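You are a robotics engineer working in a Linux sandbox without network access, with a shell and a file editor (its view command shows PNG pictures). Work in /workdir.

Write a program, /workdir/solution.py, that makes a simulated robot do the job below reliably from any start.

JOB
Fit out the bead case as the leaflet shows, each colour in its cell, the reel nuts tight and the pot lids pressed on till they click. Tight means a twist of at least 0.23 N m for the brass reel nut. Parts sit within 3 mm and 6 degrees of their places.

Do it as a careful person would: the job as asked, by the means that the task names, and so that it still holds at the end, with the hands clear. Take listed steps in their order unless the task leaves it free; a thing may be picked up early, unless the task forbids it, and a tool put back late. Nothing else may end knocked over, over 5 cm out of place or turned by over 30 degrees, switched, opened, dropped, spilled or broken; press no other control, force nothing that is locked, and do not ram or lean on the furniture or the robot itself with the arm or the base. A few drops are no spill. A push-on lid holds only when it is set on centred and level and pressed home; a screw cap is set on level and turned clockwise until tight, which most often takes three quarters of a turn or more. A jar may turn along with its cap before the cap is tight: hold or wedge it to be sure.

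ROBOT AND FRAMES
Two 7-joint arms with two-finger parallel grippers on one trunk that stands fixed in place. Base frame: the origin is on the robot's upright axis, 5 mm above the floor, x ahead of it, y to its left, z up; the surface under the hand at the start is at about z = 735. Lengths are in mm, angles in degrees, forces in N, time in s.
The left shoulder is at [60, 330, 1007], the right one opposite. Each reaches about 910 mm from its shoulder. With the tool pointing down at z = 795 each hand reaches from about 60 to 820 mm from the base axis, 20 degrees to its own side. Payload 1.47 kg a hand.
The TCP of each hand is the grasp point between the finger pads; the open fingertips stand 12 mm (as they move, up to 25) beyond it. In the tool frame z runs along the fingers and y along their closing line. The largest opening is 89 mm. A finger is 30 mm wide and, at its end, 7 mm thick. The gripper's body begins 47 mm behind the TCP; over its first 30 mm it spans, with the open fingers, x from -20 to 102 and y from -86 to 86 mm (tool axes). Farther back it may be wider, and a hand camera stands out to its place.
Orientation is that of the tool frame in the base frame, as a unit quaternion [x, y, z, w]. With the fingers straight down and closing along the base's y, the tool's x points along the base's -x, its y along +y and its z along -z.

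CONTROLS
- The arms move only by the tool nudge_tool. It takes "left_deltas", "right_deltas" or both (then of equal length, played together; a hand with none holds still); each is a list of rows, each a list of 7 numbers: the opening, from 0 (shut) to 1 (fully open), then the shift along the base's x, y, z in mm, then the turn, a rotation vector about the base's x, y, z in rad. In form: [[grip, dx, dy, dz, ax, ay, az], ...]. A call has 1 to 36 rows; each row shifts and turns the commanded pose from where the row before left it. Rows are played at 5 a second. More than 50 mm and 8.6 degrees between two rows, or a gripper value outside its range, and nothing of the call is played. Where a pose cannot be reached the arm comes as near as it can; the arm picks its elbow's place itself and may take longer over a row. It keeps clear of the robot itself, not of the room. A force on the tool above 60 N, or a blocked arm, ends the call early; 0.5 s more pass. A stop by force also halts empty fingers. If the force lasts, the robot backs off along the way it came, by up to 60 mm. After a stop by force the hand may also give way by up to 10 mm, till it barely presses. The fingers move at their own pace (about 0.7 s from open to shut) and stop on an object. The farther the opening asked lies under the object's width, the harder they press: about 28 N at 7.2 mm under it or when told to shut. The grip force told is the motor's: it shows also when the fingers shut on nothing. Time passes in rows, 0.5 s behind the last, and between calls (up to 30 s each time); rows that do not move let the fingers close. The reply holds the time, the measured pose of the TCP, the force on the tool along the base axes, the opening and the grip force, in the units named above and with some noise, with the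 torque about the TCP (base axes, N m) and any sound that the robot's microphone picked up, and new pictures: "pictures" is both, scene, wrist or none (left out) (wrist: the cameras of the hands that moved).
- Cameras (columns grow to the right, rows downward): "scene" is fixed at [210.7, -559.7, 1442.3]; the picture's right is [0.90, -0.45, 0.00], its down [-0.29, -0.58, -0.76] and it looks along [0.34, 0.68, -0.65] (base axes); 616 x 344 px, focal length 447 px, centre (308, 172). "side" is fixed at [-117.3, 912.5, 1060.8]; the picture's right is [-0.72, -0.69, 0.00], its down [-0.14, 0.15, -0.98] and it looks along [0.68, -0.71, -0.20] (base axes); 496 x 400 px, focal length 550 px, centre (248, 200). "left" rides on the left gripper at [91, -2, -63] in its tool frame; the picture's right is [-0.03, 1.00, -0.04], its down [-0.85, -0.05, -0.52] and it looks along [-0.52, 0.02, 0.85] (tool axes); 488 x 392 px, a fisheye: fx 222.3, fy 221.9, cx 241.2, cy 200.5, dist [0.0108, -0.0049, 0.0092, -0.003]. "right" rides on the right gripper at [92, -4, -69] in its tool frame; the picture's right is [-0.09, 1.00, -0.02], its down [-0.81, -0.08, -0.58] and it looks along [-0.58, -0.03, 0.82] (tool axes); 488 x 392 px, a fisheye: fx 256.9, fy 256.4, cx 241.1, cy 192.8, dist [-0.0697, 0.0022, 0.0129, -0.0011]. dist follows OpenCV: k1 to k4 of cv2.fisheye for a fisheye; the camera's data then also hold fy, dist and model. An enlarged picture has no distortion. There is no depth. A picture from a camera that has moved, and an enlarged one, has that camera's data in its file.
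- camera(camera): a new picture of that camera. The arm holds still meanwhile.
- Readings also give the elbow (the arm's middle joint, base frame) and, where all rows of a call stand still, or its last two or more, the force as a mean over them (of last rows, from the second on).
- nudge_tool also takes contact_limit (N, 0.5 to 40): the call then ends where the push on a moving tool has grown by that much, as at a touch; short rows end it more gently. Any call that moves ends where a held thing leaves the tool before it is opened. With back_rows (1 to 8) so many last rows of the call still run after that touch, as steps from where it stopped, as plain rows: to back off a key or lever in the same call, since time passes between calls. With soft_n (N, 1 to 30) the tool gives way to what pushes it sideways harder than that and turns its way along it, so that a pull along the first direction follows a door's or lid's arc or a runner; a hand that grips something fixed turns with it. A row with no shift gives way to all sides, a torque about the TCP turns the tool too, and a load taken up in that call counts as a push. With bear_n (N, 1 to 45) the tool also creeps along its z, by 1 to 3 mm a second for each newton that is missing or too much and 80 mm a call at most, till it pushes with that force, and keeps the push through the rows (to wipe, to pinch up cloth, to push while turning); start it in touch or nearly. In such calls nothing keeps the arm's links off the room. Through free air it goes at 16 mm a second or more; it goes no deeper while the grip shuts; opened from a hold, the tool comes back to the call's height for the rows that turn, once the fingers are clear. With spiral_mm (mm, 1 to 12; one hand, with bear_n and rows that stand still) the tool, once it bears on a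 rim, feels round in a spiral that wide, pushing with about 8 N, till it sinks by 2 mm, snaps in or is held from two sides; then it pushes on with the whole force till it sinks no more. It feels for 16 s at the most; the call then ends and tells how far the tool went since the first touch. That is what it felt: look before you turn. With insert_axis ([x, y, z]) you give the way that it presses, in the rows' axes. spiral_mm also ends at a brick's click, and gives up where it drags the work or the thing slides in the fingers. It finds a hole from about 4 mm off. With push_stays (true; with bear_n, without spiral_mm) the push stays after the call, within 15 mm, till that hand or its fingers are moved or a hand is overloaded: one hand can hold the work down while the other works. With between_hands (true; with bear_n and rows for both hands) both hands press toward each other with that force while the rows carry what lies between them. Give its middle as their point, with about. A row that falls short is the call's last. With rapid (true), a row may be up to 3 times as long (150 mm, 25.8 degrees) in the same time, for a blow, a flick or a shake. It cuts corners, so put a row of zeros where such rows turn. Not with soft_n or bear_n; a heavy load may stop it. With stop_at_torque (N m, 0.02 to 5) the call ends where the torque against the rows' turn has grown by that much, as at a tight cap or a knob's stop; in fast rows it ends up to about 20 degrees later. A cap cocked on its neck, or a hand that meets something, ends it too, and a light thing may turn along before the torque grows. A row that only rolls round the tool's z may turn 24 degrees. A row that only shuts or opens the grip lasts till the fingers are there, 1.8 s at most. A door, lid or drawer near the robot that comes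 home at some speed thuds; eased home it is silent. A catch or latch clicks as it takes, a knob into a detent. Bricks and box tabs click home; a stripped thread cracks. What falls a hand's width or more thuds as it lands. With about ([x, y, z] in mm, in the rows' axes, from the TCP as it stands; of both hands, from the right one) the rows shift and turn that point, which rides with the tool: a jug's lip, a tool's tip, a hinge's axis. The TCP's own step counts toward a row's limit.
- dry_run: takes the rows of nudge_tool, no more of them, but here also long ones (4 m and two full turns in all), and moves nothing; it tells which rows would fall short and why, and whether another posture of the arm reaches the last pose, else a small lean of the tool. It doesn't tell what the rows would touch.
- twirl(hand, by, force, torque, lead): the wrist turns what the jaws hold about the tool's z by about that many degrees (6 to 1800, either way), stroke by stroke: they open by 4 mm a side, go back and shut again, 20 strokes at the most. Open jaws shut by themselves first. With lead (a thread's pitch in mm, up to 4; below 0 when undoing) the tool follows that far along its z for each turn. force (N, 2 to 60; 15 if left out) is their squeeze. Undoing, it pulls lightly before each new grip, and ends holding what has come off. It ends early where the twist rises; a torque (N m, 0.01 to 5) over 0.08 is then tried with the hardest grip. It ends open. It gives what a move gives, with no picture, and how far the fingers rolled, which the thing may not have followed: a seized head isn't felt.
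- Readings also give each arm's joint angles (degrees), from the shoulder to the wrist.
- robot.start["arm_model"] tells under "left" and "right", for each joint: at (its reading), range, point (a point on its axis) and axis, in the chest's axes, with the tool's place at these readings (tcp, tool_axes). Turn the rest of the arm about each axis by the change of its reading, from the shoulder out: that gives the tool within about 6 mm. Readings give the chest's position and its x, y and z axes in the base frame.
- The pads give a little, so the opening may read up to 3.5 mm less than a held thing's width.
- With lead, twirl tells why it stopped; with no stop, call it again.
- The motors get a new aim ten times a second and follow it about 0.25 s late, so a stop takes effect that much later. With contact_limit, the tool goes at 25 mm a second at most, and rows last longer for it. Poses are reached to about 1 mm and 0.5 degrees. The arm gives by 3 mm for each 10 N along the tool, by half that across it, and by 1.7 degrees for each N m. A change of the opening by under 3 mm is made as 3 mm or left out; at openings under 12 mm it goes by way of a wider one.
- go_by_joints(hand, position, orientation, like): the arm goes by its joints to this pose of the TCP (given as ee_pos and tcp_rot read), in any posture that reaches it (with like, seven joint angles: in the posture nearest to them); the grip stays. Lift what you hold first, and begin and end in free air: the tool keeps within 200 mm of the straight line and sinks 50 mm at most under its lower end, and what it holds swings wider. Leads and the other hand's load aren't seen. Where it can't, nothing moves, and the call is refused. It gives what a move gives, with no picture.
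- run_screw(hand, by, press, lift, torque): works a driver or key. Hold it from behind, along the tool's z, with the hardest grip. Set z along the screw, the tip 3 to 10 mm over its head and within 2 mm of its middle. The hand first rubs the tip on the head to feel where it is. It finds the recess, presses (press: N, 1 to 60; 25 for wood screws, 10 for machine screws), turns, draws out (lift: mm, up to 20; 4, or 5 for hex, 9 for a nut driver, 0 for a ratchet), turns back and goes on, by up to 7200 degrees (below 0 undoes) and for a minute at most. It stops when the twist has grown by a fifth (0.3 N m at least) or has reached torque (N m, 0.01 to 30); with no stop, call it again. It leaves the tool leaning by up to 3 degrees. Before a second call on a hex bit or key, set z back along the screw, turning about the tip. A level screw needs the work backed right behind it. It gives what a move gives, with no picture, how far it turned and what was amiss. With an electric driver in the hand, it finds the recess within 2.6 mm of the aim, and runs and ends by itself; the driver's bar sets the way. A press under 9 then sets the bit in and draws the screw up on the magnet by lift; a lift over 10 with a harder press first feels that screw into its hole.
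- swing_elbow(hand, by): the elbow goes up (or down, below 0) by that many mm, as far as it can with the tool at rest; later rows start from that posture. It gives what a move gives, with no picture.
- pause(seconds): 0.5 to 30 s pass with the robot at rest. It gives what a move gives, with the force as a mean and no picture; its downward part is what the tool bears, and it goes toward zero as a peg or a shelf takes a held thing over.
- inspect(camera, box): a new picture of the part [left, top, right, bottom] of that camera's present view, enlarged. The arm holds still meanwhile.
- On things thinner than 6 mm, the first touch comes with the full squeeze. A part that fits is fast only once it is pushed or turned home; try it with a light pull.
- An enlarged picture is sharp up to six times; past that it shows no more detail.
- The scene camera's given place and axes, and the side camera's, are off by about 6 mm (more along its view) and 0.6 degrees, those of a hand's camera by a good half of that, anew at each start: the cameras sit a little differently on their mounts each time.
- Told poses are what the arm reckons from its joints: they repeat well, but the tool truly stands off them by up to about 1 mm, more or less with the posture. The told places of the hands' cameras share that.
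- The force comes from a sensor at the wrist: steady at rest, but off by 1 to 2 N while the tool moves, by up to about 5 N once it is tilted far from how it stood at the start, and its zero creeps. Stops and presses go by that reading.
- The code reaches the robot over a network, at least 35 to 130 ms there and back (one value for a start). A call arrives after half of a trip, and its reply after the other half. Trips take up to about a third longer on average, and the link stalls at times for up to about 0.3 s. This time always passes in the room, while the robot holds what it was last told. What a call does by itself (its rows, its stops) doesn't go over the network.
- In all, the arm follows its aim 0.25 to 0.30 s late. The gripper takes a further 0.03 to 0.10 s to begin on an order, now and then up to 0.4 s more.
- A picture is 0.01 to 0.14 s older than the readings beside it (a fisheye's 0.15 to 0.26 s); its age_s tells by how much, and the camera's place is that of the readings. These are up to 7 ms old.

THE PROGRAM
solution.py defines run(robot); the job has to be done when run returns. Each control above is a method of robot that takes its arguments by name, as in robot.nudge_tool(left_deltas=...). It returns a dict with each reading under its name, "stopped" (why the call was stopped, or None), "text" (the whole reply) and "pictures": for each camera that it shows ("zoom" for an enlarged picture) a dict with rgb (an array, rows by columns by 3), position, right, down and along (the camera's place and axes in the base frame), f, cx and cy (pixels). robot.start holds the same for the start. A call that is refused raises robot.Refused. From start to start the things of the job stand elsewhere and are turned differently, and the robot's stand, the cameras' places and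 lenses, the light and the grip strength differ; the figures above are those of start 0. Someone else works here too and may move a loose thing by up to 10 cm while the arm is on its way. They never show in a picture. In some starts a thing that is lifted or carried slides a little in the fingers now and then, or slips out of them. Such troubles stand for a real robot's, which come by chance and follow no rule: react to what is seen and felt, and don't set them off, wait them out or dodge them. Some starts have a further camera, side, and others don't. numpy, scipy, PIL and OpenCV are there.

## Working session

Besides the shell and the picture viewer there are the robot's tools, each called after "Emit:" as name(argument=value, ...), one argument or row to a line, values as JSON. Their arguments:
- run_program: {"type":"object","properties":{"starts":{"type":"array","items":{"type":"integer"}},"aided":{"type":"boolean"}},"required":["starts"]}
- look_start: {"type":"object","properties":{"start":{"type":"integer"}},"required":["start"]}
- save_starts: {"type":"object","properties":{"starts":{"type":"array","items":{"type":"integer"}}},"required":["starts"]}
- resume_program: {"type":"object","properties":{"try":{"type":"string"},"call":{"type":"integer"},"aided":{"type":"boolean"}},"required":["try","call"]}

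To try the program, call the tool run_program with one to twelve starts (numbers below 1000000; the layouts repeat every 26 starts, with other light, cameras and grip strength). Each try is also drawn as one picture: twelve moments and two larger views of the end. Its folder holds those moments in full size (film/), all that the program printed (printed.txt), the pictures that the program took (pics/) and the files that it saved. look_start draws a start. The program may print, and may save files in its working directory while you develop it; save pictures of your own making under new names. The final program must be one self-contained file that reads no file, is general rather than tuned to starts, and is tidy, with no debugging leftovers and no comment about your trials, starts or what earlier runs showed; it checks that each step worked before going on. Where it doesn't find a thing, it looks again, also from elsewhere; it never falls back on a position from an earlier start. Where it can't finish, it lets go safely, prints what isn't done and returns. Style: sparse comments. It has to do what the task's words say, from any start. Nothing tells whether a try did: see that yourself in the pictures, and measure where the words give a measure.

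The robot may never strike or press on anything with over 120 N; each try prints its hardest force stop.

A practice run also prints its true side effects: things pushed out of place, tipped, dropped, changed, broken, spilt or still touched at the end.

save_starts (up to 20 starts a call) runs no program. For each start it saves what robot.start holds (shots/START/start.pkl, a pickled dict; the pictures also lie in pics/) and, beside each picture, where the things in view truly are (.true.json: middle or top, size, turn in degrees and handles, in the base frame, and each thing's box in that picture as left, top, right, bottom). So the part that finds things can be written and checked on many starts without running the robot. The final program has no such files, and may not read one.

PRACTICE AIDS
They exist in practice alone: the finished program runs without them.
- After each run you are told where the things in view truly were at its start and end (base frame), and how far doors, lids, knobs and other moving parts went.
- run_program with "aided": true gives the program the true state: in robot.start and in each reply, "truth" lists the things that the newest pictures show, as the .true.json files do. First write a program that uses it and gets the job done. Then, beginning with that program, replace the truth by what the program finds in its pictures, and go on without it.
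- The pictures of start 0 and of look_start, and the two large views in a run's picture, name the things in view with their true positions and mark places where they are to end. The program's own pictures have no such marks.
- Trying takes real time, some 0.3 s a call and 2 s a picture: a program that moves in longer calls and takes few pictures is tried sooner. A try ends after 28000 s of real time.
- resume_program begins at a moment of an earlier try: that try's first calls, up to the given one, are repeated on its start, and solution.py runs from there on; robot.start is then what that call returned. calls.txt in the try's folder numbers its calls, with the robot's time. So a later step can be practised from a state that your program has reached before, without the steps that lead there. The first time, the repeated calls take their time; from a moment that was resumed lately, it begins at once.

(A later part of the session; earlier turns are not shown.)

```bash
cd /workdir && cat tmp/tr.sh; tmp/tr.sh 042_start112 553 592 200; ls -t dev | head -12; cat runs/024_start26/printed.txt | cut -c1-300; cat runs/025_start26/printed.txt | cut -c1-300;  cat runs/026_start26/printed.txt | cut -c1-300
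```

```text
#!/bin/bash
awk -v a=$2 -v b=$3 '/^  #/{n=substr($1,2)+0} n>=a&&n<=b' /workdir/runs/$1/trace.txt | grep -E "^(  #|  fit|[A-Z]{4}|<run|[a-z]|[A-Za-z]*Error)" | sed -E 's/ +/ /g; s/\[ /[/g; s/ \]/]/g; s/\.( |\])/\1/g; s/stopped in row ([0-9]+) .{0,14}: the force on the tool changed.*/TOUCH\1/; s/<do_step//; s/<put_in//; s/-0( |\])/0\1/g; s/ q \[[^]]*\]//; s/; the commanded pose.*//' | cut -c1-${4:-200}
 #553 t910 R turn_nut<screw_down<make_fast [620.1 -79.8 798.5] [159.1 -0.1] F [0.6 -0.4 2.9] T 0.0 o 21.8
 #554 t912 R roll<turn_nut<screw_down [619.5 -79.8 797.3] [79.4 0.1] F [-0.2 -0.9 0] T 0.05 o 21.1 stopped in row 8 (right hand): the torque grew by the amount asked
 #555 t913 R rest<jaws<turn_nut [619.5 -79.8 797.3] [79.4 0.1] F [-0.4 -0.1 -0.1] T 0.03 o 32.3 g 0.1
 #556 t915 R roll<turn_nut<screw_down [620.3 -79.9 797.3] [159.3 -0.1] F [-0.6 0 -0.4] T 0.0 o 32.3
 #557 t916 R go<turn_nut<screw_down [620.3 -79.7 798.4] [158.9 0] F [-0.1 0.1 -0.1] T 0.01 o 32.3
 #558 t917 L rest<bear<turn_nut [697.9 124.5 792.7] [-48.4 55.9] F [-0.5 -0.1 0.1] T 0.04 o 0.0
 #559 t918 L bear<turn_nut<screw_down [697.8 124.6 792.5] [-48.4 56.3] F [-1 0.3 6.1] T -0.01 o 0.0
 #560 t919 L bear<turn_nut<screw_down [697.6 124.8 792.3] [-48.5 56.9] F [-0.6 -0.3 11.1] T 0.01 o 0.0
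 #561 t920 L bear<turn_nut<screw_down [697.6 124.8 792.3] [-48.5 57] F [-1.4 -0.1 12.7] T 0.0 o 0.0
 #562 t921 R rest<jaws<turn_nut [620.5 -79.7 798.8] [158.9 0.3] F [-0.5 -1.4 0.3] T 0.04 o 21.8 g 28.2
 #563 t922 R turn_nut<screw_down<make_fast [620.4 -79.7 798.8] [158.9 0.2] F [-1.3 -1.4 2.7] T 0.0 o 21.8
 #564 t923 R roll<tighten<turn_nut [620.5 -79.7 798.7] [157.3 0] F [-2.4 -1.9 4.3] T 0.14 o 21.8
 #565 t924 R roll<tighten<turn_nut [620.4 -79.8 798.6] [155.4 -0.2] F [-0.6 -1.5 3.1] T 0.13 o 21.8
 #566 t925 R roll<tighten<turn_nut [620.6 -80 798.6] [153.2 0.1] F [-1.6 -1.5 2.9] T 0.1 o 21.8
 #567 t926 R roll<tighten<turn_nut [620.4 -79.9 798.5] [151.3 -0.1] F [-0.8 -2 2.8] T 0.06 o 21.8
 #568 t926 R roll<tighten<turn_nut [620.6 -80 798.5] [149.1 -0.2] F [-0.8 -1.4 2.4] T 0.05 o 21.8
 #569 t927 R roll<tighten<turn_nut [620.5 -80 798.4] [147.1 -0.4] F [-0.5 -2.1 2.8] T 0.03 o 21.8
 #570 t928 R roll<tighten<turn_nut [620.6 -80 798.3] [144.9 -0.1] F [-0.6 -2.3 2.6] T 0.05 o 21.1
 #571 t929 R roll<tighten<turn_nut [620.4 -79.9 798.2] [143 -0.1] F [-0.7 -2.2 3.1] T 0.12 o 21.1
 #572 t930 R roll<tighten<turn_nut [620.3 -79.9 798.1] [141.5 -0.3] F [-0.6 -2 2.6] T 0.14 o 21.1
 #573 t931 R roll<tighten<turn_nut [620.3 -80 798] [139.4 0] F [-1 -1.9 3.1] T 0.22 o 21.1
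 #574 t932 R roll<tighten<turn_nut [620.2 -80 798] [137.5 -0.1] F [-0.9 -1.1 2.6] T 0.23 o 21.8
 #575 t933 R roll<tighten<turn_nut [620.2 -80 797.9] [135.4 -0.2] F [-1 -1.1 3.1] T 0.23 o 21.8
 #576 t934 R roll<tighten<turn_nut [620.1 -80.2 797.5] [133.8 -0.2] F [-0.7 -1.2 3.2] T 0.21 o 21.8
 #577 t934 R roll<tighten<turn_nut [620 -80.1 797.3] [131.6 -0.3] F [-0.4 -1.9 3.4] T 0.19 o 21.8
 #578 t935 R roll<tighten<turn_nut [620 -80 797.3] [129.2 -0.1] F [0.3 -0.3 1.6] T 0.1 o 21.8
 #579 t936 R roll<tighten<turn_nut [619.7 -79.8 797.3] [127.5 -0.2] F [0.7 0.4 2] T 0.16 o 21.8
 #580 t937 R roll<tighten<turn_nut [619.6 -79.7 797.2] [125.3 -0.2] F [0.3 0.4 1.9] T 0.13 o 21.8
 #581 t938 R roll<tighten<turn_nut [619.5 -79.5 797.3] [123.4 -0.1] F [1 0.3 1.5] T 0.11 o 21.8
 #582 t939 R roll<tighten<turn_nut [619.5 -79.4 797.2] [121.1 -0.2] F [1.1 0.4 1.8] T 0.05 o 21.8
 #583 t940 R roll<tighten<turn_nut [619.3 -79.1 797.2] [119.1 -0.1] F [0.1 0.8 2.1] T 0.04 o 21.8
 #584 t942 R roll<tighten<turn_nut [619.1 -79.4 796.3] [-0.1 0.1] F [0 0.3 -0.4] T 0.11 o 21.8
 #585 t943 R rest<jaws<withdraw [620.3 -79.7 796.4] [-0.1 0.1] F [-0.5 -0.2 -0.8] T 0.01 o 27.5 g 0.1
 #586 t944 R withdraw<screw_down<make_fast [619.3 -80 831.8] [-0.1 0.2] F [0.1 -0.4 -0.1] T 0.0 o 27.5
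 #587 t945 L let_up<withdraw<screw_down [698.1 124.6 792.5] [-48.3 56] F [-1.1 -0.1 1.9] T 0.01 o 0.0
 #588 t946 L let_up<withdraw<screw_down [698.2 124.5 792.6] [-48.3 55.9] F [-0.6 0.7 0.2] T 0.0 o 0.0
 #589 t948 L withdraw<screw_down<make_fast [698.1 124.7 828.1] [-48.3 55.8] F [-0.4 0 -0.5] T 0.03 o 0.0
 #590 t950 L go<screw_down<make_fast [648.3 184.6 939.7] [-48.2 55.9] F [0.1 -0.2 -0.3] T -0.01 o 0.0
 #591 t951 L rest<go<screw_down [648.4 184.5 939.7] [-48.2 55.9] F [0.1 0 -0.4] T -0.03 o 0.0
 #592 t953 L go<screw_down<make_fast [644.4 186.4 928.3] [-48.3 54.9] F [0.3 0.4 -0.1] T -0.08 o 0.0
chk.py
off.py
cal.py
wrap.py
multi.sh
shares.py
at.py
m6.py
m5.py
m4.py
m3.py
q3.py
zero 0.0 [-109.6  -17.2  129.   133.5   21.6   37.4  -11. ] [-1.1, -1.1, 12.1]
shut [22 21 16 15 15  9 10  6  6  1  3  9 14 19 25 23] mean 0.128 g 27.5 F [ 0.4 -0.4  0.5] z 803.1
deep [17 24 22 18 14 21 13 18 14 13 10  2  4  0  5  3] mean 0.121 g 27.9 F [ 0.2 -0.4  2.2] z 800.9
shallow [ 9 15 21 23 13 18 17 13 14  6 10  9  6  4  0  8] mean 0.118 g 28.1 F [ 0.4 -0.1  0.3] z 806.2
twirl 0.2 ['fingers rolled: 1.0', 'strokes: 2', 'stopped: the twist at the wrist rose to the torque asked for'] [-1.2, -0.9, 11.8]
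twirl 0.24 ['fingers rolled: 20.0', 'strokes: 2', 'stopped: the twist at the wrist rose to the torque asked for'] [-1.1, -1.1, 11.9]
twirl 0.28 ['chest axes: [[1.0, 0.0, 0.0003], [0.0, 1.0, 0.0], [-0.0003, 0.0, 1.0]]', 'fingers rolled: 80.0', 'strokes: 2'] [-0.9, -0.8, 11.7]
twirl 0.33 ['chest axes: [[1.0, 0.0, 0.0003], [0.0, 1.0, 0.0], [-0.0003, 0.0, 1.0]]', 'fingers rolled: 80.0', 'strokes: 2'] [-0.9, -0.6, 11.8]
3 [(0.2, np.float64(0.02), True), (0.24, np.float64(0.01), True), (0.28, np.float64(-0.03), True), (0.33, np.float64(-0.03), False)]
10 [(0.2, np.float64(0.01), False), (0.24, np.float64(0.04), True), (0.28, np.float64(-0.04), False), (0.33, np.float64(0.03), False)]
23 [(0.2, np.float64(0.07), True), (0.24, np.float64(-0.02), True), (0.28, np.float64(-0.04), False), (0.33, np.float64(-0.01), False)]
zero 0.0
undo base [ -4 -12 -16 -20 -18 -22 -18 -20 -16 -17 -11  -7 -14 -11  -6  -2  -6  -3   4   1  -5  -9]
redo base [18 21 15 21 19 21 14 17 15 14 12 12  7  4 -1  5  0  3  7 13 14 20 24 24 23 13]
slide [(3.1, 807.2), (5.8, 807.2), (8.6, 807.2), (11.1, 807.2), (12.7, 806.9), (12.5, 805.4), (12.9, 804.5), (12.8, 803.7), (12.9, 802.9)]
8.4 [478.3 187.  819.8]
[478.6 186.6 812.3]
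top 20 [0.01 0.09 0.06 0.13 0.08 0.01 0.05 0.12] [-0.5 -2.6 17.8] [482.5 184.  812.3]
top 44 [0.1  0.07 0.08 0.11 0.13 0.15 0.14 0.16] [-15.4  -4.5  43.4] [480.2 179.4 812.1]
[2 3 3 2 2 3 3 6 5] 9
.05 1.7 0.05 13.1 []
[ 5 10  9 15] 4
0.11 15.3 0.15 13.2 []
[19] 1
0.16 18.5 0.19 13.2 []
slow -11.9 0.23 13.2 []
slow -14.5 0.16 13.0 []
fast -71.6 0.16 13.0 []
fast -75.7 0.07 13.0 []
row 1 steps farther than a row can; nothing moved
rapid -103.3 0.13 13.0 []
row 1 steps farther than a row can; nothing moved
rapid -105.0 0.1 13.0 []
impact -51.4 0.08 12.9 []
impact -51.8 0.07 13.0 []
impact -51.9 0.04 13.0 []
```

```bash
cd /workdir && cat > solution.py <<'E'
import numpy as np
def run(robot):
    def rows(g, ang, n, **k):
        return robot.nudge_tool(right_deltas=[[g,0,0,0,0,0,float(np.radians(ang))]]*n, **k)
    from scipy.spatial.transform import Rotation as R
    def head(r):
        m=R.from_quat(r['right_tcp_rot']).as_matrix(); return np.degrees(np.arctan2(-m[1,0],-m[0,0]))
    h0=head(robot.start)
    for pace,n in ((1,36),(2,32),(4,20),(8,12),(24,5)):
        out=[]
        for th in (0.22,0.24,0.26,0.28,0.30,0.33):
            r0=rows(0,0,2)
            r=rows(0,-pace*0.999,n,stop_at_torque=th)
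            out.append((th,r0['right_wrist_torque'][2],int(h0-head(r)),r['right_wrist_torque'][2],'STOP' if r['stopped'] else '-'))
            st=r['stopped']
            r=rows(0.37,0,1); d=h0-head(r); k=int(abs(d)/20)+1
            rows(0.37,d/k,k); rows(0,0,1)
            if not st and len(out)>1 and out[-2][-1]=='-': break
        print(pace,out,r['right_ee_pos'],r['left_ft_force'][2])
E
sed -n 560,566p runs/042_start112/calls.txt | cut -c1-120
```

```text
560 918.9 s nudge_tool
561 919.7 s nudge_tool
562 921.0 s nudge_tool
563 921.9 s nudge_tool
564 922.9 s nudge_tool
565 923.8 s nudge_tool
566 924.7 s nudge_tool
```

Emit:
resume_program(
  try="042_start112",
  call=563,
)

```text
start 112: the program ran to its end; ended at 1082 s after 80 calls; force stops 0; side effects: case nut0 is still touched; picture: runs/043_start112/film.png
truly, at the start (base frame, mm): oak bead case middle [651.0, 4.0, 757.0], turned -89.0 degrees; long divider middle [777.0, -35.0, 750.0], turned -104.0 degrees; short divider middle [732.0, -181.0, 750.0], turned 173.0 degrees; short divider middle [728.0, -221.0, 750.0], turned 174.0 degrees; short divider middle [724.0, -261.0, 750.0], turned 174.0 degrees; blue bead pot middle [716.0, 383.0, 756.0], turned -59.0 degrees; orange bead pot middle [549.0, 95.0, 756.0], turned 91.0 degrees; yellow bead pot middle [628.0, 245.0, 756.0], turned -174.0 degrees; purple bead pot middle [840.0, -73.0, 756.0], turned 42.0 degrees; red bead pot middle [747.0, -381.0, 756.0], turned 14.0 degrees; green bead pot middle [511.0, 300.0, 756.0], turned 92.0 degrees; teal cord reel middle [704.0, 192.0, 747.0], turned 121.0 degrees; pink cord reel middle [547.0, -102.0, 747.0], turned -38.0 degrees; white pot lid middle [875.0, 155.0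, 736.0], turned -147.0 degrees; white pot lid middle [734.0, 247.0, 736.0], turned -177.0 degrees; white pot lid middle [869.0, 406.0, 736.0], turned -31.0 degrees
truly, at the end (base frame, mm): oak bead case middle [681.0, -17.0, 757.0], turned -115.0 degrees; long divider middle [681.0, -17.0, 751.0], turned -115.0 degrees; short divider middle [705.0, 33.0, 751.0], turned 155.0 degrees; short divider middle [681.0, -16.0, 751.0], turned 155.0 degrees; short divider middle [658.0, -66.0, 751.0], turned 155.0 degrees; blue bead pot middle [716.0, 383.0, 756.0], turned -59.0 degrees; orange bead pot middle [549.0, 95.0, 756.0], turned 91.0 degrees; yellow bead pot middle [628.0, 245.0, 756.0], turned -174.0 degrees; purple bead pot middle [840.0, -73.0, 756.0], turned 42.0 degrees; red bead pot middle [747.0, -381.0, 756.0], turned 14.0 degrees; green bead pot middle [511.0, 300.0, 756.0], turned 92.0 degrees; teal cord reel middle [622.0, -80.0, 753.0], turned 94.0 degrees; pink cord reel middle [672.0, -103.0, 753.0], turned -57.0 degrees; white pot lid middle [875.0, 155.0, 736.0], turned -147.0 degrees; white pot lid middle [734.0, 247.0, 736.0], turned -177.0 degrees; white pot lid middle [869.0, 406.0, 736.0], turned -31.0 degrees
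1 [(0.22, 0.04, 20, 0.05, 'STOP'), (0.24, 0.01, 35, 0.15, '-'), (0.26, 0.03, 35, 0.17, '-')] [621.0, -79.9, 797.4] 0.0
2 [(0.22, 0.06, 26, -0.03, 'STOP'), (0.24, 0.09, 63, 0.19, '-'), (0.26, 0.09, 63, 0.19, '-')] [619.9, -80.2, 797.1] 0.1
4 [(0.22, 0.06, 27, -0.01, 'STOP'), (0.24, 0.08, 79, -0.01, '-'), (0.26, 0.13, 80, 0.0, '-')] [619.2, -79.5, 796.5] 0.3
8 [(0.22, 0.02, 95, 0.15, '-'), (0.24, 0.07, 95, 0.11, '-')] [619.1, -79.6, 797.1] 0.7
24 [(0.22, 0.09, 119, 0.05, '-'), (0.24, 0.02, 68, 0.0, 'STOP'), (0.26, -0.05, 10, -0.08, 'STOP'), (0.28, 0.01, 119, 0.15, '-'), (0.3, 0.04, 119, 0.13, '-')] [619.4, -79.9, 796.6] -0.2
```

```bash
cd /workdir && for r in runs/042_start*; do echo -n "${r: -3}: "; grep -E "rest<bear<turn_nut|let_up<withdraw<screw_down" $r/trace.txt | sed -E 's/.* ([LR]) (rest|let_up)<.*\] \[ *([-0-9.]+) +([-0-9.]+) *\] F \[ *[-0-9.]+ +[-0-9.]+ +([-0-9.]+) *\].*/\1\2(lean \4)F\5/' | tr '\n' ' '; echo; done; grep -n "def braces" -A32 src/g_plan.py; tmp/tr.sh 042_start112 478 494 200
```

```text
104: Rrest(lean 45.7)F0.7 Rlet_up(lean 45.7)F0.2 Rrest(lean 46.)F-0.6 Llet_up(lean -0.2)F-0.1 Rlet_up(lean 46.9)F-0.8 
105: Lrest(lean 55.5)F0.8 Rlet_up(lean -0.3)F-0.4 Llet_up(lean 56.3)F0. Lrest(lean 45.7)F0.7 Rlet_up(lean -0.2)F-0.8 Llet_up(lean 45.5)F0.2 
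106: Lrest(lean 55.9)F1.2 Rlet_up(lean -0.3)F0. Rlet_up(lean -0.3)F-1.4 Llet_up(lean 55.8)F0.9 Lrest(lean 35.6)F1.5 Rlet_up(lean -0.6)F-1. Llet_up(lean 35.6)F1.2 
107: Lrest(lean 35.7)F1.1 Rlet_up(lean -0.1)F2.2 Rlet_up(lean -0.1)F1.1 Llet_up(lean 35.9)F4.2 Llet_up(lean 35.7)F0.4 Lrest(lean 46.)F1.2 Rlet_up(lean 0.1)F0.9 Llet_up(lean 46.)F2.5 Llet_up(lean 45.9)F0.6 
108: Lrest(lean 36.)F0.5 Llet_up(lean 36.)F0.4 Lrest(lean 35.7)F0.8 Llet_up(lean 35.7)F0.7 
109: Lrest(lean 56.1)F1.1 Rlet_up(lean -0.)F-0.3 Llet_up(lean 56.1)F1.6 Llet_up(lean 55.9)F1.5 Llet_up(lean 55.9)F0.7 Lrest(lean 56.1)F1.4 Rlet_up(lean -0.4)F-0.4 Llet_up(lean 56.1)F1.1 
110: Lrest(lean 36.4)F0.7 Rlet_up(lean -0.1)F-1. Llet_up(lean 36.5)F3.3 Llet_up(lean 36.3)F0.8 Lrest(lean 46.)F0.7 Rlet_up(lean -0.1)F-0.2 Llet_up(lean 46.)F0.7 
111: Lrest(lean 45.9)F0.3 Rlet_up(lean 0.)F-0.3 Llet_up(lean 45.9)F1. Lrest(lean 56.2)F0.5 Llet_up(lean 56.2)F2.3 Llet_up(lean 56.1)F-0.3 
112: Lrest(lean 56.1)F0. Llet_up(lean 56.1)F1.9 Llet_up(lean 56.1)F0.3 Lrest(lean 55.9)F0.1 Llet_up(lean 56.)F1.9 Llet_up(lean 55.9)F0.2 
113: Lrest(lean 56.)F0.6 Rlet_up(lean -0.2)F0.5 Llet_up(lean 56.2)F0.7 Lrest(lean 35.9)F0.5 Rlet_up(lean -0.2)F1.9 Rlet_up(lean -0.1)F0.8 Llet_up(lean 35.9)F0.6 
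114: Lrest(lean 46.)F0.5 Rlet_up(lean -0.2)F-0.1 Llet_up(lean 46.)F0.5 Lrest(lean 45.5)F0.4 Rlet_up(lean -0.1)F1.1 Rlet_up(lean 0.)F0.6 Llet_up(lean 45.5)F0.8 Llet_up(lean 45.6)F-0.1 
t46: Lrest(lean 56.)F0.2 Rlet_up(lean -0.1)F-0.1 Llet_up(lean 56.)F0.6 Lrest(lean 45.8)F1.1 Rlet_up(lean -0.1)F1.1 Rlet_up(lean -0.1)F1.8 Rlet_up(lean -0.)F-0.1 Llet_up(lean 45.9)F2.7 Llet_up(lean 45.7)F0.6 
167:    def braces(self, nut):
168-        """Ways to screw a nut down, the best first: (turning hand, holding hand, point on the rim, its tool's axes)."""
169-        bench, ways = self.bench, []
170-        grip, obstacles = self.grasp(nut, 0, 0)[0], bench.obstacles(bench.case)
171-        obstacles = np.vstack([obstacles[~bench.over_case(obstacles)], bench.strange])
172-        sweep = grip + np.vstack([radius * circle(36) + z * UP for radius, z in (
173-            (45, 0), (80, 35), (116, 45), (116, 90), (116, 130), (80, 190), (80, 250), (0, 0), (60, 90))])
174-        (x, y), along = CASE_HALF - WALL / 2, np.linspace(-1, 0, 4)
175-        rim = bench.in_case(np.vstack([corners(along * x, [-y, y], [RIM]), [-x, 0, RIM]]))
176-        for turner, holder in (self.hands, self.hands[::-1]):
177-            if turner.slack(grip + 30 * UP, tool(0)) > -STRETCH:
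178-                arm = cKDTree(np.linspace(grip + 260 * UP, turner.shoulder + 150 * UP, 20))
179-                for k, twist, lean in corners(range(len(rim)), range(-90, 91, 30), (35, 45, 55)):
180-                    point = rim[int(k)]
181-                    axes = tool(bearing(point - holder.shoulder) + twist, lean)
182-                    pos = touching(point, axes)
183-                    apart = arm.query(np.linspace(pos - 247 * axes[:, 2], holder.shoulder + 150 * UP, 10))[0].min()
184-                    room = min(clearance(pos, axes, 0, sweep), 5 * clearance(pos, axes, 0, obstacles))
185-                    if room > 15 and 0 < holder.slack(pos + 60 * UP, axes) < 450:
186-                        cost = (max(60 - room, 0) + max(330 - apart, 0) / 3 + lean / 2 + abs(twist) / 6 +
187-                                max(holder.slack(pos, axes) - 350, 0) / 5)
188-                        ways.append((cost, turner, holder, point, axes))
189-        return [way[1:] for way in sorted(ways, key=lambda way: way[0])]
 #479 t786 R ease<grip<screw_down [620.5 -79.1 817.3] [159.1 0.1] F [0 -0.2 -0.9] T 0.0 o 34.6
 #480 t787 R ease<grip<screw_down [620.2 -80.1 816.3] [159 -0.3] F [0.3 -0.1 -0.1] T 0.01 o 34.6
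 #481 t789 R lower<grip<screw_down [620.2 -80 802.9] [159 -0.3] F [0.3 -0.1 0.2] T 0.02 o 34.6
 #482 t791 R rest<jaws<grip [620.1 -79.9 802.9] [159 -0.3] F [0.3 -0.2 0.2] T 0.02 o 21.1 g 27.6
 #483 t796 L go<screw_down<make_fast [697.4 125.2 835.5] [-48.4 55.1] F [-0.2 -0.2 -0.2] T 0.01 o 0.0
 #484 t798 L go<rest_on<screw_down [697.6 125.1 798.9] [-48.4 55.1] F [-0.2 -0.2 -0.1] T 0.02 o 0.0
 #485 t799 L ease<rest_on<screw_down [698.4 125.5 797.9] [-48.3 55.2] F [-0.3 -0.1 0] T 0.03 o 0.0
 #486 t800 L ease<rest_on<screw_down [698.8 124.7 795.5] [-48.4 55.2] F [-0.2 -0.1 -0.3] T 0.01 o 0.0
 #487 t801 L ease<rest_on<screw_down [699 124.7 796] [-48.3 55.2] F [-0.1 -0.2 -0.4] T 0.01 o 0.0
 #488 t802 L ease<rest_on<screw_down [697.5 124.8 794.9] [-48.3 55.2] F [-0.3 0.1 -0.3] T 0.01 o 0.0
 #489 t803 L ease<rest_on<screw_down [698.5 125.6 794.5] [-48.3 55.2] F [-0.4 -0.1 -0.1] T 0.03 o 0.0
 #490 t804 L ease<rest_on<screw_down [699 124.4 794.7] [-48.3 55.2] F [-0.2 -0.2 -0.4] T 0.02 o 0.0
 #491 t805 L ease<rest_on<screw_down [698.1 123.9 794.6] [-48.3 55.2] F [-0.3 -0.3 -0.2] T 0.04 o 0.0
 #492 t806 L rest_on<screw_down<make_fast [697.9 124.3 792.8] [-48.4 55.3] F [-0.2 -0.4 0.4] T 0.04 o 0.0 TOUCH4
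 #493 t807 L rest<bear<rest_on [697.9 124.3 792.8] [-48.3 55.2] F [-0.2 -0.2 0.2] T 0.02 o 0.0
 #494 t808 L bear<rest_on<screw_down [698.1 124.3 792.7] [-48.5 55.2] F [0.3 -0.4 5.4] T -0.01 o 0.0
```

```bash
cd /workdir && grep -rln "push_stays" --include=*.py . | head -40 | tr '\n' ' '; echo; for f in $(grep -rln "push_stays" --include=*.py runs | sort | tail -1) ; do echo $f; grep -n "push_stays" -B8 -A4 $f | cut -c1-170 | head -60; done; cat dev/m3.py | head -40
```

```text
./dev/e7.py ./runs/025_start26/solution.py ./runs/010_start26/solution.py 
runs/025_start26/solution.py
28-        for _ in range(26): L.roll(-1.5); T.append(L['wrist_torque'][2]-L.z)
29-        print('redo',tag,(np.array(T)*100).round().astype(int))
30-    undo('base')
31-    L.jaws(33); L.move(0,0,4); L.jaws(0); F=[]
32-    for _ in range(9): L.move(0,0,-1); F.append((L['ft_force'][2].item(),L['ee_pos'][2].item()))
33-    print('slide',F); L.move(0,0,3); L.jaws(33); L.move(0,0,822-L['ee_pos'][2]); L.jaws(8); print(L['opening'],L['ee_pos'])
34-    L.rows([[0,0,-1,0,0,0]]*14,contact_limit=2); print(L['ee_pos'])
35-    for f in (20,44):
36:        L.rows([[0]*6]*8,bear_n=f,push_stays=True); T=[]
37:        for _ in range(8): L.rows([[0,0,0,0,0,-2]]*2,bear_n=f,push_stays=True); T.append(L['wrist_torque'][2]-L.z)
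38-        print('top',f,np.array(T),L['ft_force'],L['ee_pos'])
_do=Job.do_step
def do_step(self):
    checkpoint(self); say('STEP',self.steps[0].name,SPY[0].n); _do(self)
Job.do_step=do_step
_rec=Job.recover
def recover(self,e):
    say('TROUBLE',type(e).__name__,e); _rec(self,e)
    if self.bench: say('loose',[(p.kind,p.pos.round()) for p in self.bench.loose])
Job.recover=recover
_gb=Job.get_bearings
def get_bearings(self):
    _gb(self); b=self.bench
    say('case',b.case.pos,bearing(b.case.axes[:,0]),b.scale,[h.mount for h in self.hands])
    say('loose',[(p.kind,p.pos.round()) for p in b.loose])
Job.get_bearings=get_bearings
def main(job):
    job.work()
    print('t',SPY[0].last['time_s'],'calls',SPY[0].n)
def main(job):
    b,P=job.bench,job.planner
    for kind in ['long divider','short divider','pot','reel','nut','lid']:
        st=[s for s in job.steps if s.kind==kind]; part=P.part_for(st)
        hand,lean,heading,_=P.plan(part,st[0]); job.pick(hand,part,lean,heading)
        pl=[p for p in b.free_places(part) if hand.slack(p[0].pos+80*UP,tool(0))>20 and p[0].pos[0]>(380 if kind in RADIUS else 300)]
        for there,room in pl:
            best=(-1,)
            for hd in (bearing(there.axes[:,0])+np.array([0,180]) if kind in HALF_LENGTH else bearing(there.pos-hand.shoulder)+np.array([0,-30,30])):
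                pos,ax=job.holding_at(hand,there,hd); c=there.pos+HEIGHT[kind]/2*UP
                T=spin(rz(hd)@([38,0,0] if kind in HALF_LENGTH else [0,-(66-lean),0]))
                p2=there.pos+{'pot':38,'reel':34,'nut':24,'lid':30}.get(kind,24)*UP+T@(pos-c); a2=T@ax
                if abs(hand.twist(p2,hd))<120: best=max(best,(clearance(p2,a2,60,b.obstacles(part)),hd,p2.tolist(),a2.tolist()))
            if best[0]>12: break
        p2,a2=np.array(best[2]),np.array(best[3]); say('DROP',kind,there.pos,room,best[:2])
        job.travel(hand,p2+110*UP,a2); hand.go(p2,a2); hand.load=None; hand.jaws(62); hand.shift(100*UP,15); hand.go(hand.pos+60*UP,tool(bearing(hand.pos-hand.shoulder)))
        b.clutter=np.vstack([b.clutter,*[b.outline(there)+12*o for o in circle(6)]]); b.loose.append(Part('case' if 0 else kind,there.pos,bearing(there.axes[:,0]),[1,1,1]))
    job.look_over_table(); job.free_hands(); checkpoint(job); print(SPY[0].n)
```

```bash
cd /workdir && grep -n "push_stays" dev/e7.py | cut -c1-200; cat > solution.py <<'E'
import numpy as np
def run(robot):
    def rows(g, ang, n, **k):
        return robot.nudge_tool(right_deltas=[[g,0,0,0,0,0,float(np.radians(ang))]]*n, **k)
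    from scipy.spatial.transform import Rotation as R
    def head(r):
        m=R.from_quat(r['right_tcp_rot']).as_matrix(); return np.degrees(np.arctan2(-m[1,0],-m[0,0]))
    h0=head(robot.start)
    r=robot.nudge_tool(left_deltas=[[0]*7]*4,bear_n=15,insert_axis=[0,0,-1],push_stays=True)
    print(r['left_ee_pos'],r['left_ft_force'],r['stopped'],r['text'].split('\n')[-2:])
    rows(0,0,1); T=[]
    for _ in range(24):
        r=rows(0,-2,1); T.append(int(round(100*r['right_wrist_torque'][2])))
    print(T,r['left_ee_pos'],r['left_ft_force'])
    def back():
        r=rows(0.37,0,1); d=h0-head(r); k=int(abs(d)/20)+1
        z=rows(0.37,d/k,k)['right_wrist_torque'][2]; rows(0,0,1); return z
    back()
    for pace,n in ((1,36),(2,32),(4,20),(8,12),(24,5)):
        out=[]
        for th in (0.22,0.25,0.28,0.31,0.35):
            r0=rows(0,0,2)
            r=rows(0,-pace*0.999,n,stop_at_torque=th)
            st=r['stopped']
            out.append((th,r0['right_wrist_torque'][2],int(h0-head(r)),back(),'STOP' if st else '-'))
            if not st and len(out)>1 and out[-2][-1]=='-': break
        print(pace,out,r['left_ft_force'][2])
E
```

```text
16:    R.rows(still*8,bear_n=15,push_stays=True); R.show('bear15'); rest(R); R.by([0,0,15]); R.show('up')
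18:    R.rows(still*8,bear_n=15,soft_n=1,push_stays=True); R.show('bear15 soft'); rest(R); R.by([0,0,15]); R.show('up')
```

Emit:
resume_program(
  try="042_start112",
  call=561,
)

```text
start 112: the program ran to its end; ended at 1107 s after 104 calls; force stops 0; side effects: case box is still touched; case nut0 is still touched; picture: runs/044_start112/film.png
truly, at the start (base frame, mm): oak bead case middle [651.0, 4.0, 757.0], turned -89.0 degrees; long divider middle [777.0, -35.0, 750.0], turned -104.0 degrees; short divider middle [732.0, -181.0, 750.0], turned 173.0 degrees; short divider middle [728.0, -221.0, 750.0], turned 174.0 degrees; short divider middle [724.0, -261.0, 750.0], turned 174.0 degrees; blue bead pot middle [716.0, 383.0, 756.0], turned -59.0 degrees; orange bead pot middle [549.0, 95.0, 756.0], turned 91.0 degrees; yellow bead pot middle [628.0, 245.0, 756.0], turned -174.0 degrees; purple bead pot middle [840.0, -73.0, 756.0], turned 42.0 degrees; red bead pot middle [747.0, -381.0, 756.0], turned 14.0 degrees; green bead pot middle [511.0, 300.0, 756.0], turned 92.0 degrees; teal cord reel middle [704.0, 192.0, 747.0], turned 121.0 degrees; pink cord reel middle [547.0, -102.0, 747.0], turned -38.0 degrees; white pot lid middle [875.0, 155.0, 736.0], turned -147.0 degrees; white pot lid middle [734.0, 247.0, 736.0], turned -177.0 degrees; white pot lid middle [869.0, 406.0, 736.0], turned -31.0 degrees
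truly, at the end (base frame, mm): oak bead case middle [647.0, 2.0, 757.0], turned -91.0 degrees; long divider middle [648.0, 2.0, 751.0], turned -91.0 degrees; short divider middle [649.0, 57.0, 751.0], turned 179.0 degrees; short divider middle [647.0, 2.0, 751.0], turned 179.0 degrees; short divider middle [647.0, -53.0, 751.0], turned 179.0 degrees; blue bead pot middle [716.0, 383.0, 756.0], turned -59.0 degrees; orange bead pot middle [549.0, 95.0, 756.0], turned 91.0 degrees; yellow bead pot middle [628.0, 245.0, 756.0], turned -174.0 degrees; purple bead pot middle [840.0, -73.0, 756.0], turned 42.0 degrees; red bead pot middle [747.0, -381.0, 756.0], turned 14.0 degrees; green bead pot middle [511.0, 300.0, 756.0], turned 92.0 degrees; teal cord reel middle [619.0, -81.0, 753.0], turned 118.0 degrees; pink cord reel middle [674.0, -81.0, 753.0], turned -33.0 degrees; white pot lid middle [875.0, 155.0, 736.0], turned -147.0 degrees; white pot lid middle [734.0, 247.0, 736.0], turned -177.0 degrees; white pot lid middle [869.0, 406.0, 736.0], turned -31.0 degrees
[697.8, 124.8, 792.3] [-3.1, 0.3, 15.6] None ['chest position: [-0.4, -0.0, 1006.8]', 'chest axes: [[1.0, 0.0, 0.0004], [0.0, 1.0, 0.0001], [-0.0004, -0.0001, 1.0]]']
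[16, 14, 10, 7, 4, 0, 2, 9, 16, 21, 25, 19, 23, 19, 19, 16, 14, 11, 8, 6, 6, 1, 8, 14] [697.9, 124.8, 792.3] [-2.9, 0.2, 15.6]
1 [(0.22, 0.06, 22, -0.01, 'STOP'), (0.25, 0.03, 22, 0.01, 'STOP'), (0.28, 0.04, 35, -0.01, '-'), (0.31, 0.04, 35, 0.02, '-')] 15.6
2 [(0.22, 0.01, 23, 0.01, 'STOP'), (0.25, 0.09, 63, 0.01, '-'), (0.28, -0.01, 63, 0.0, '-')] 15.5
4 [(0.22, -0.01, 54, 0.0, 'STOP'), (0.25, 0.03, 79, 0.0, '-'), (0.28, 0.04, 80, 0.01, '-')] 15.3
8 [(0.22, 0.03, 56, 0.0, 'STOP'), (0.25, 0.03, 95, 0.01, '-'), (0.28, 0.07, 95, 0.01, '-')] 14.9
24 [(0.22, 0.04, 119, 0.0, '-'), (0.25, 0.1, 119, 0.0, '-')] 14.9
```

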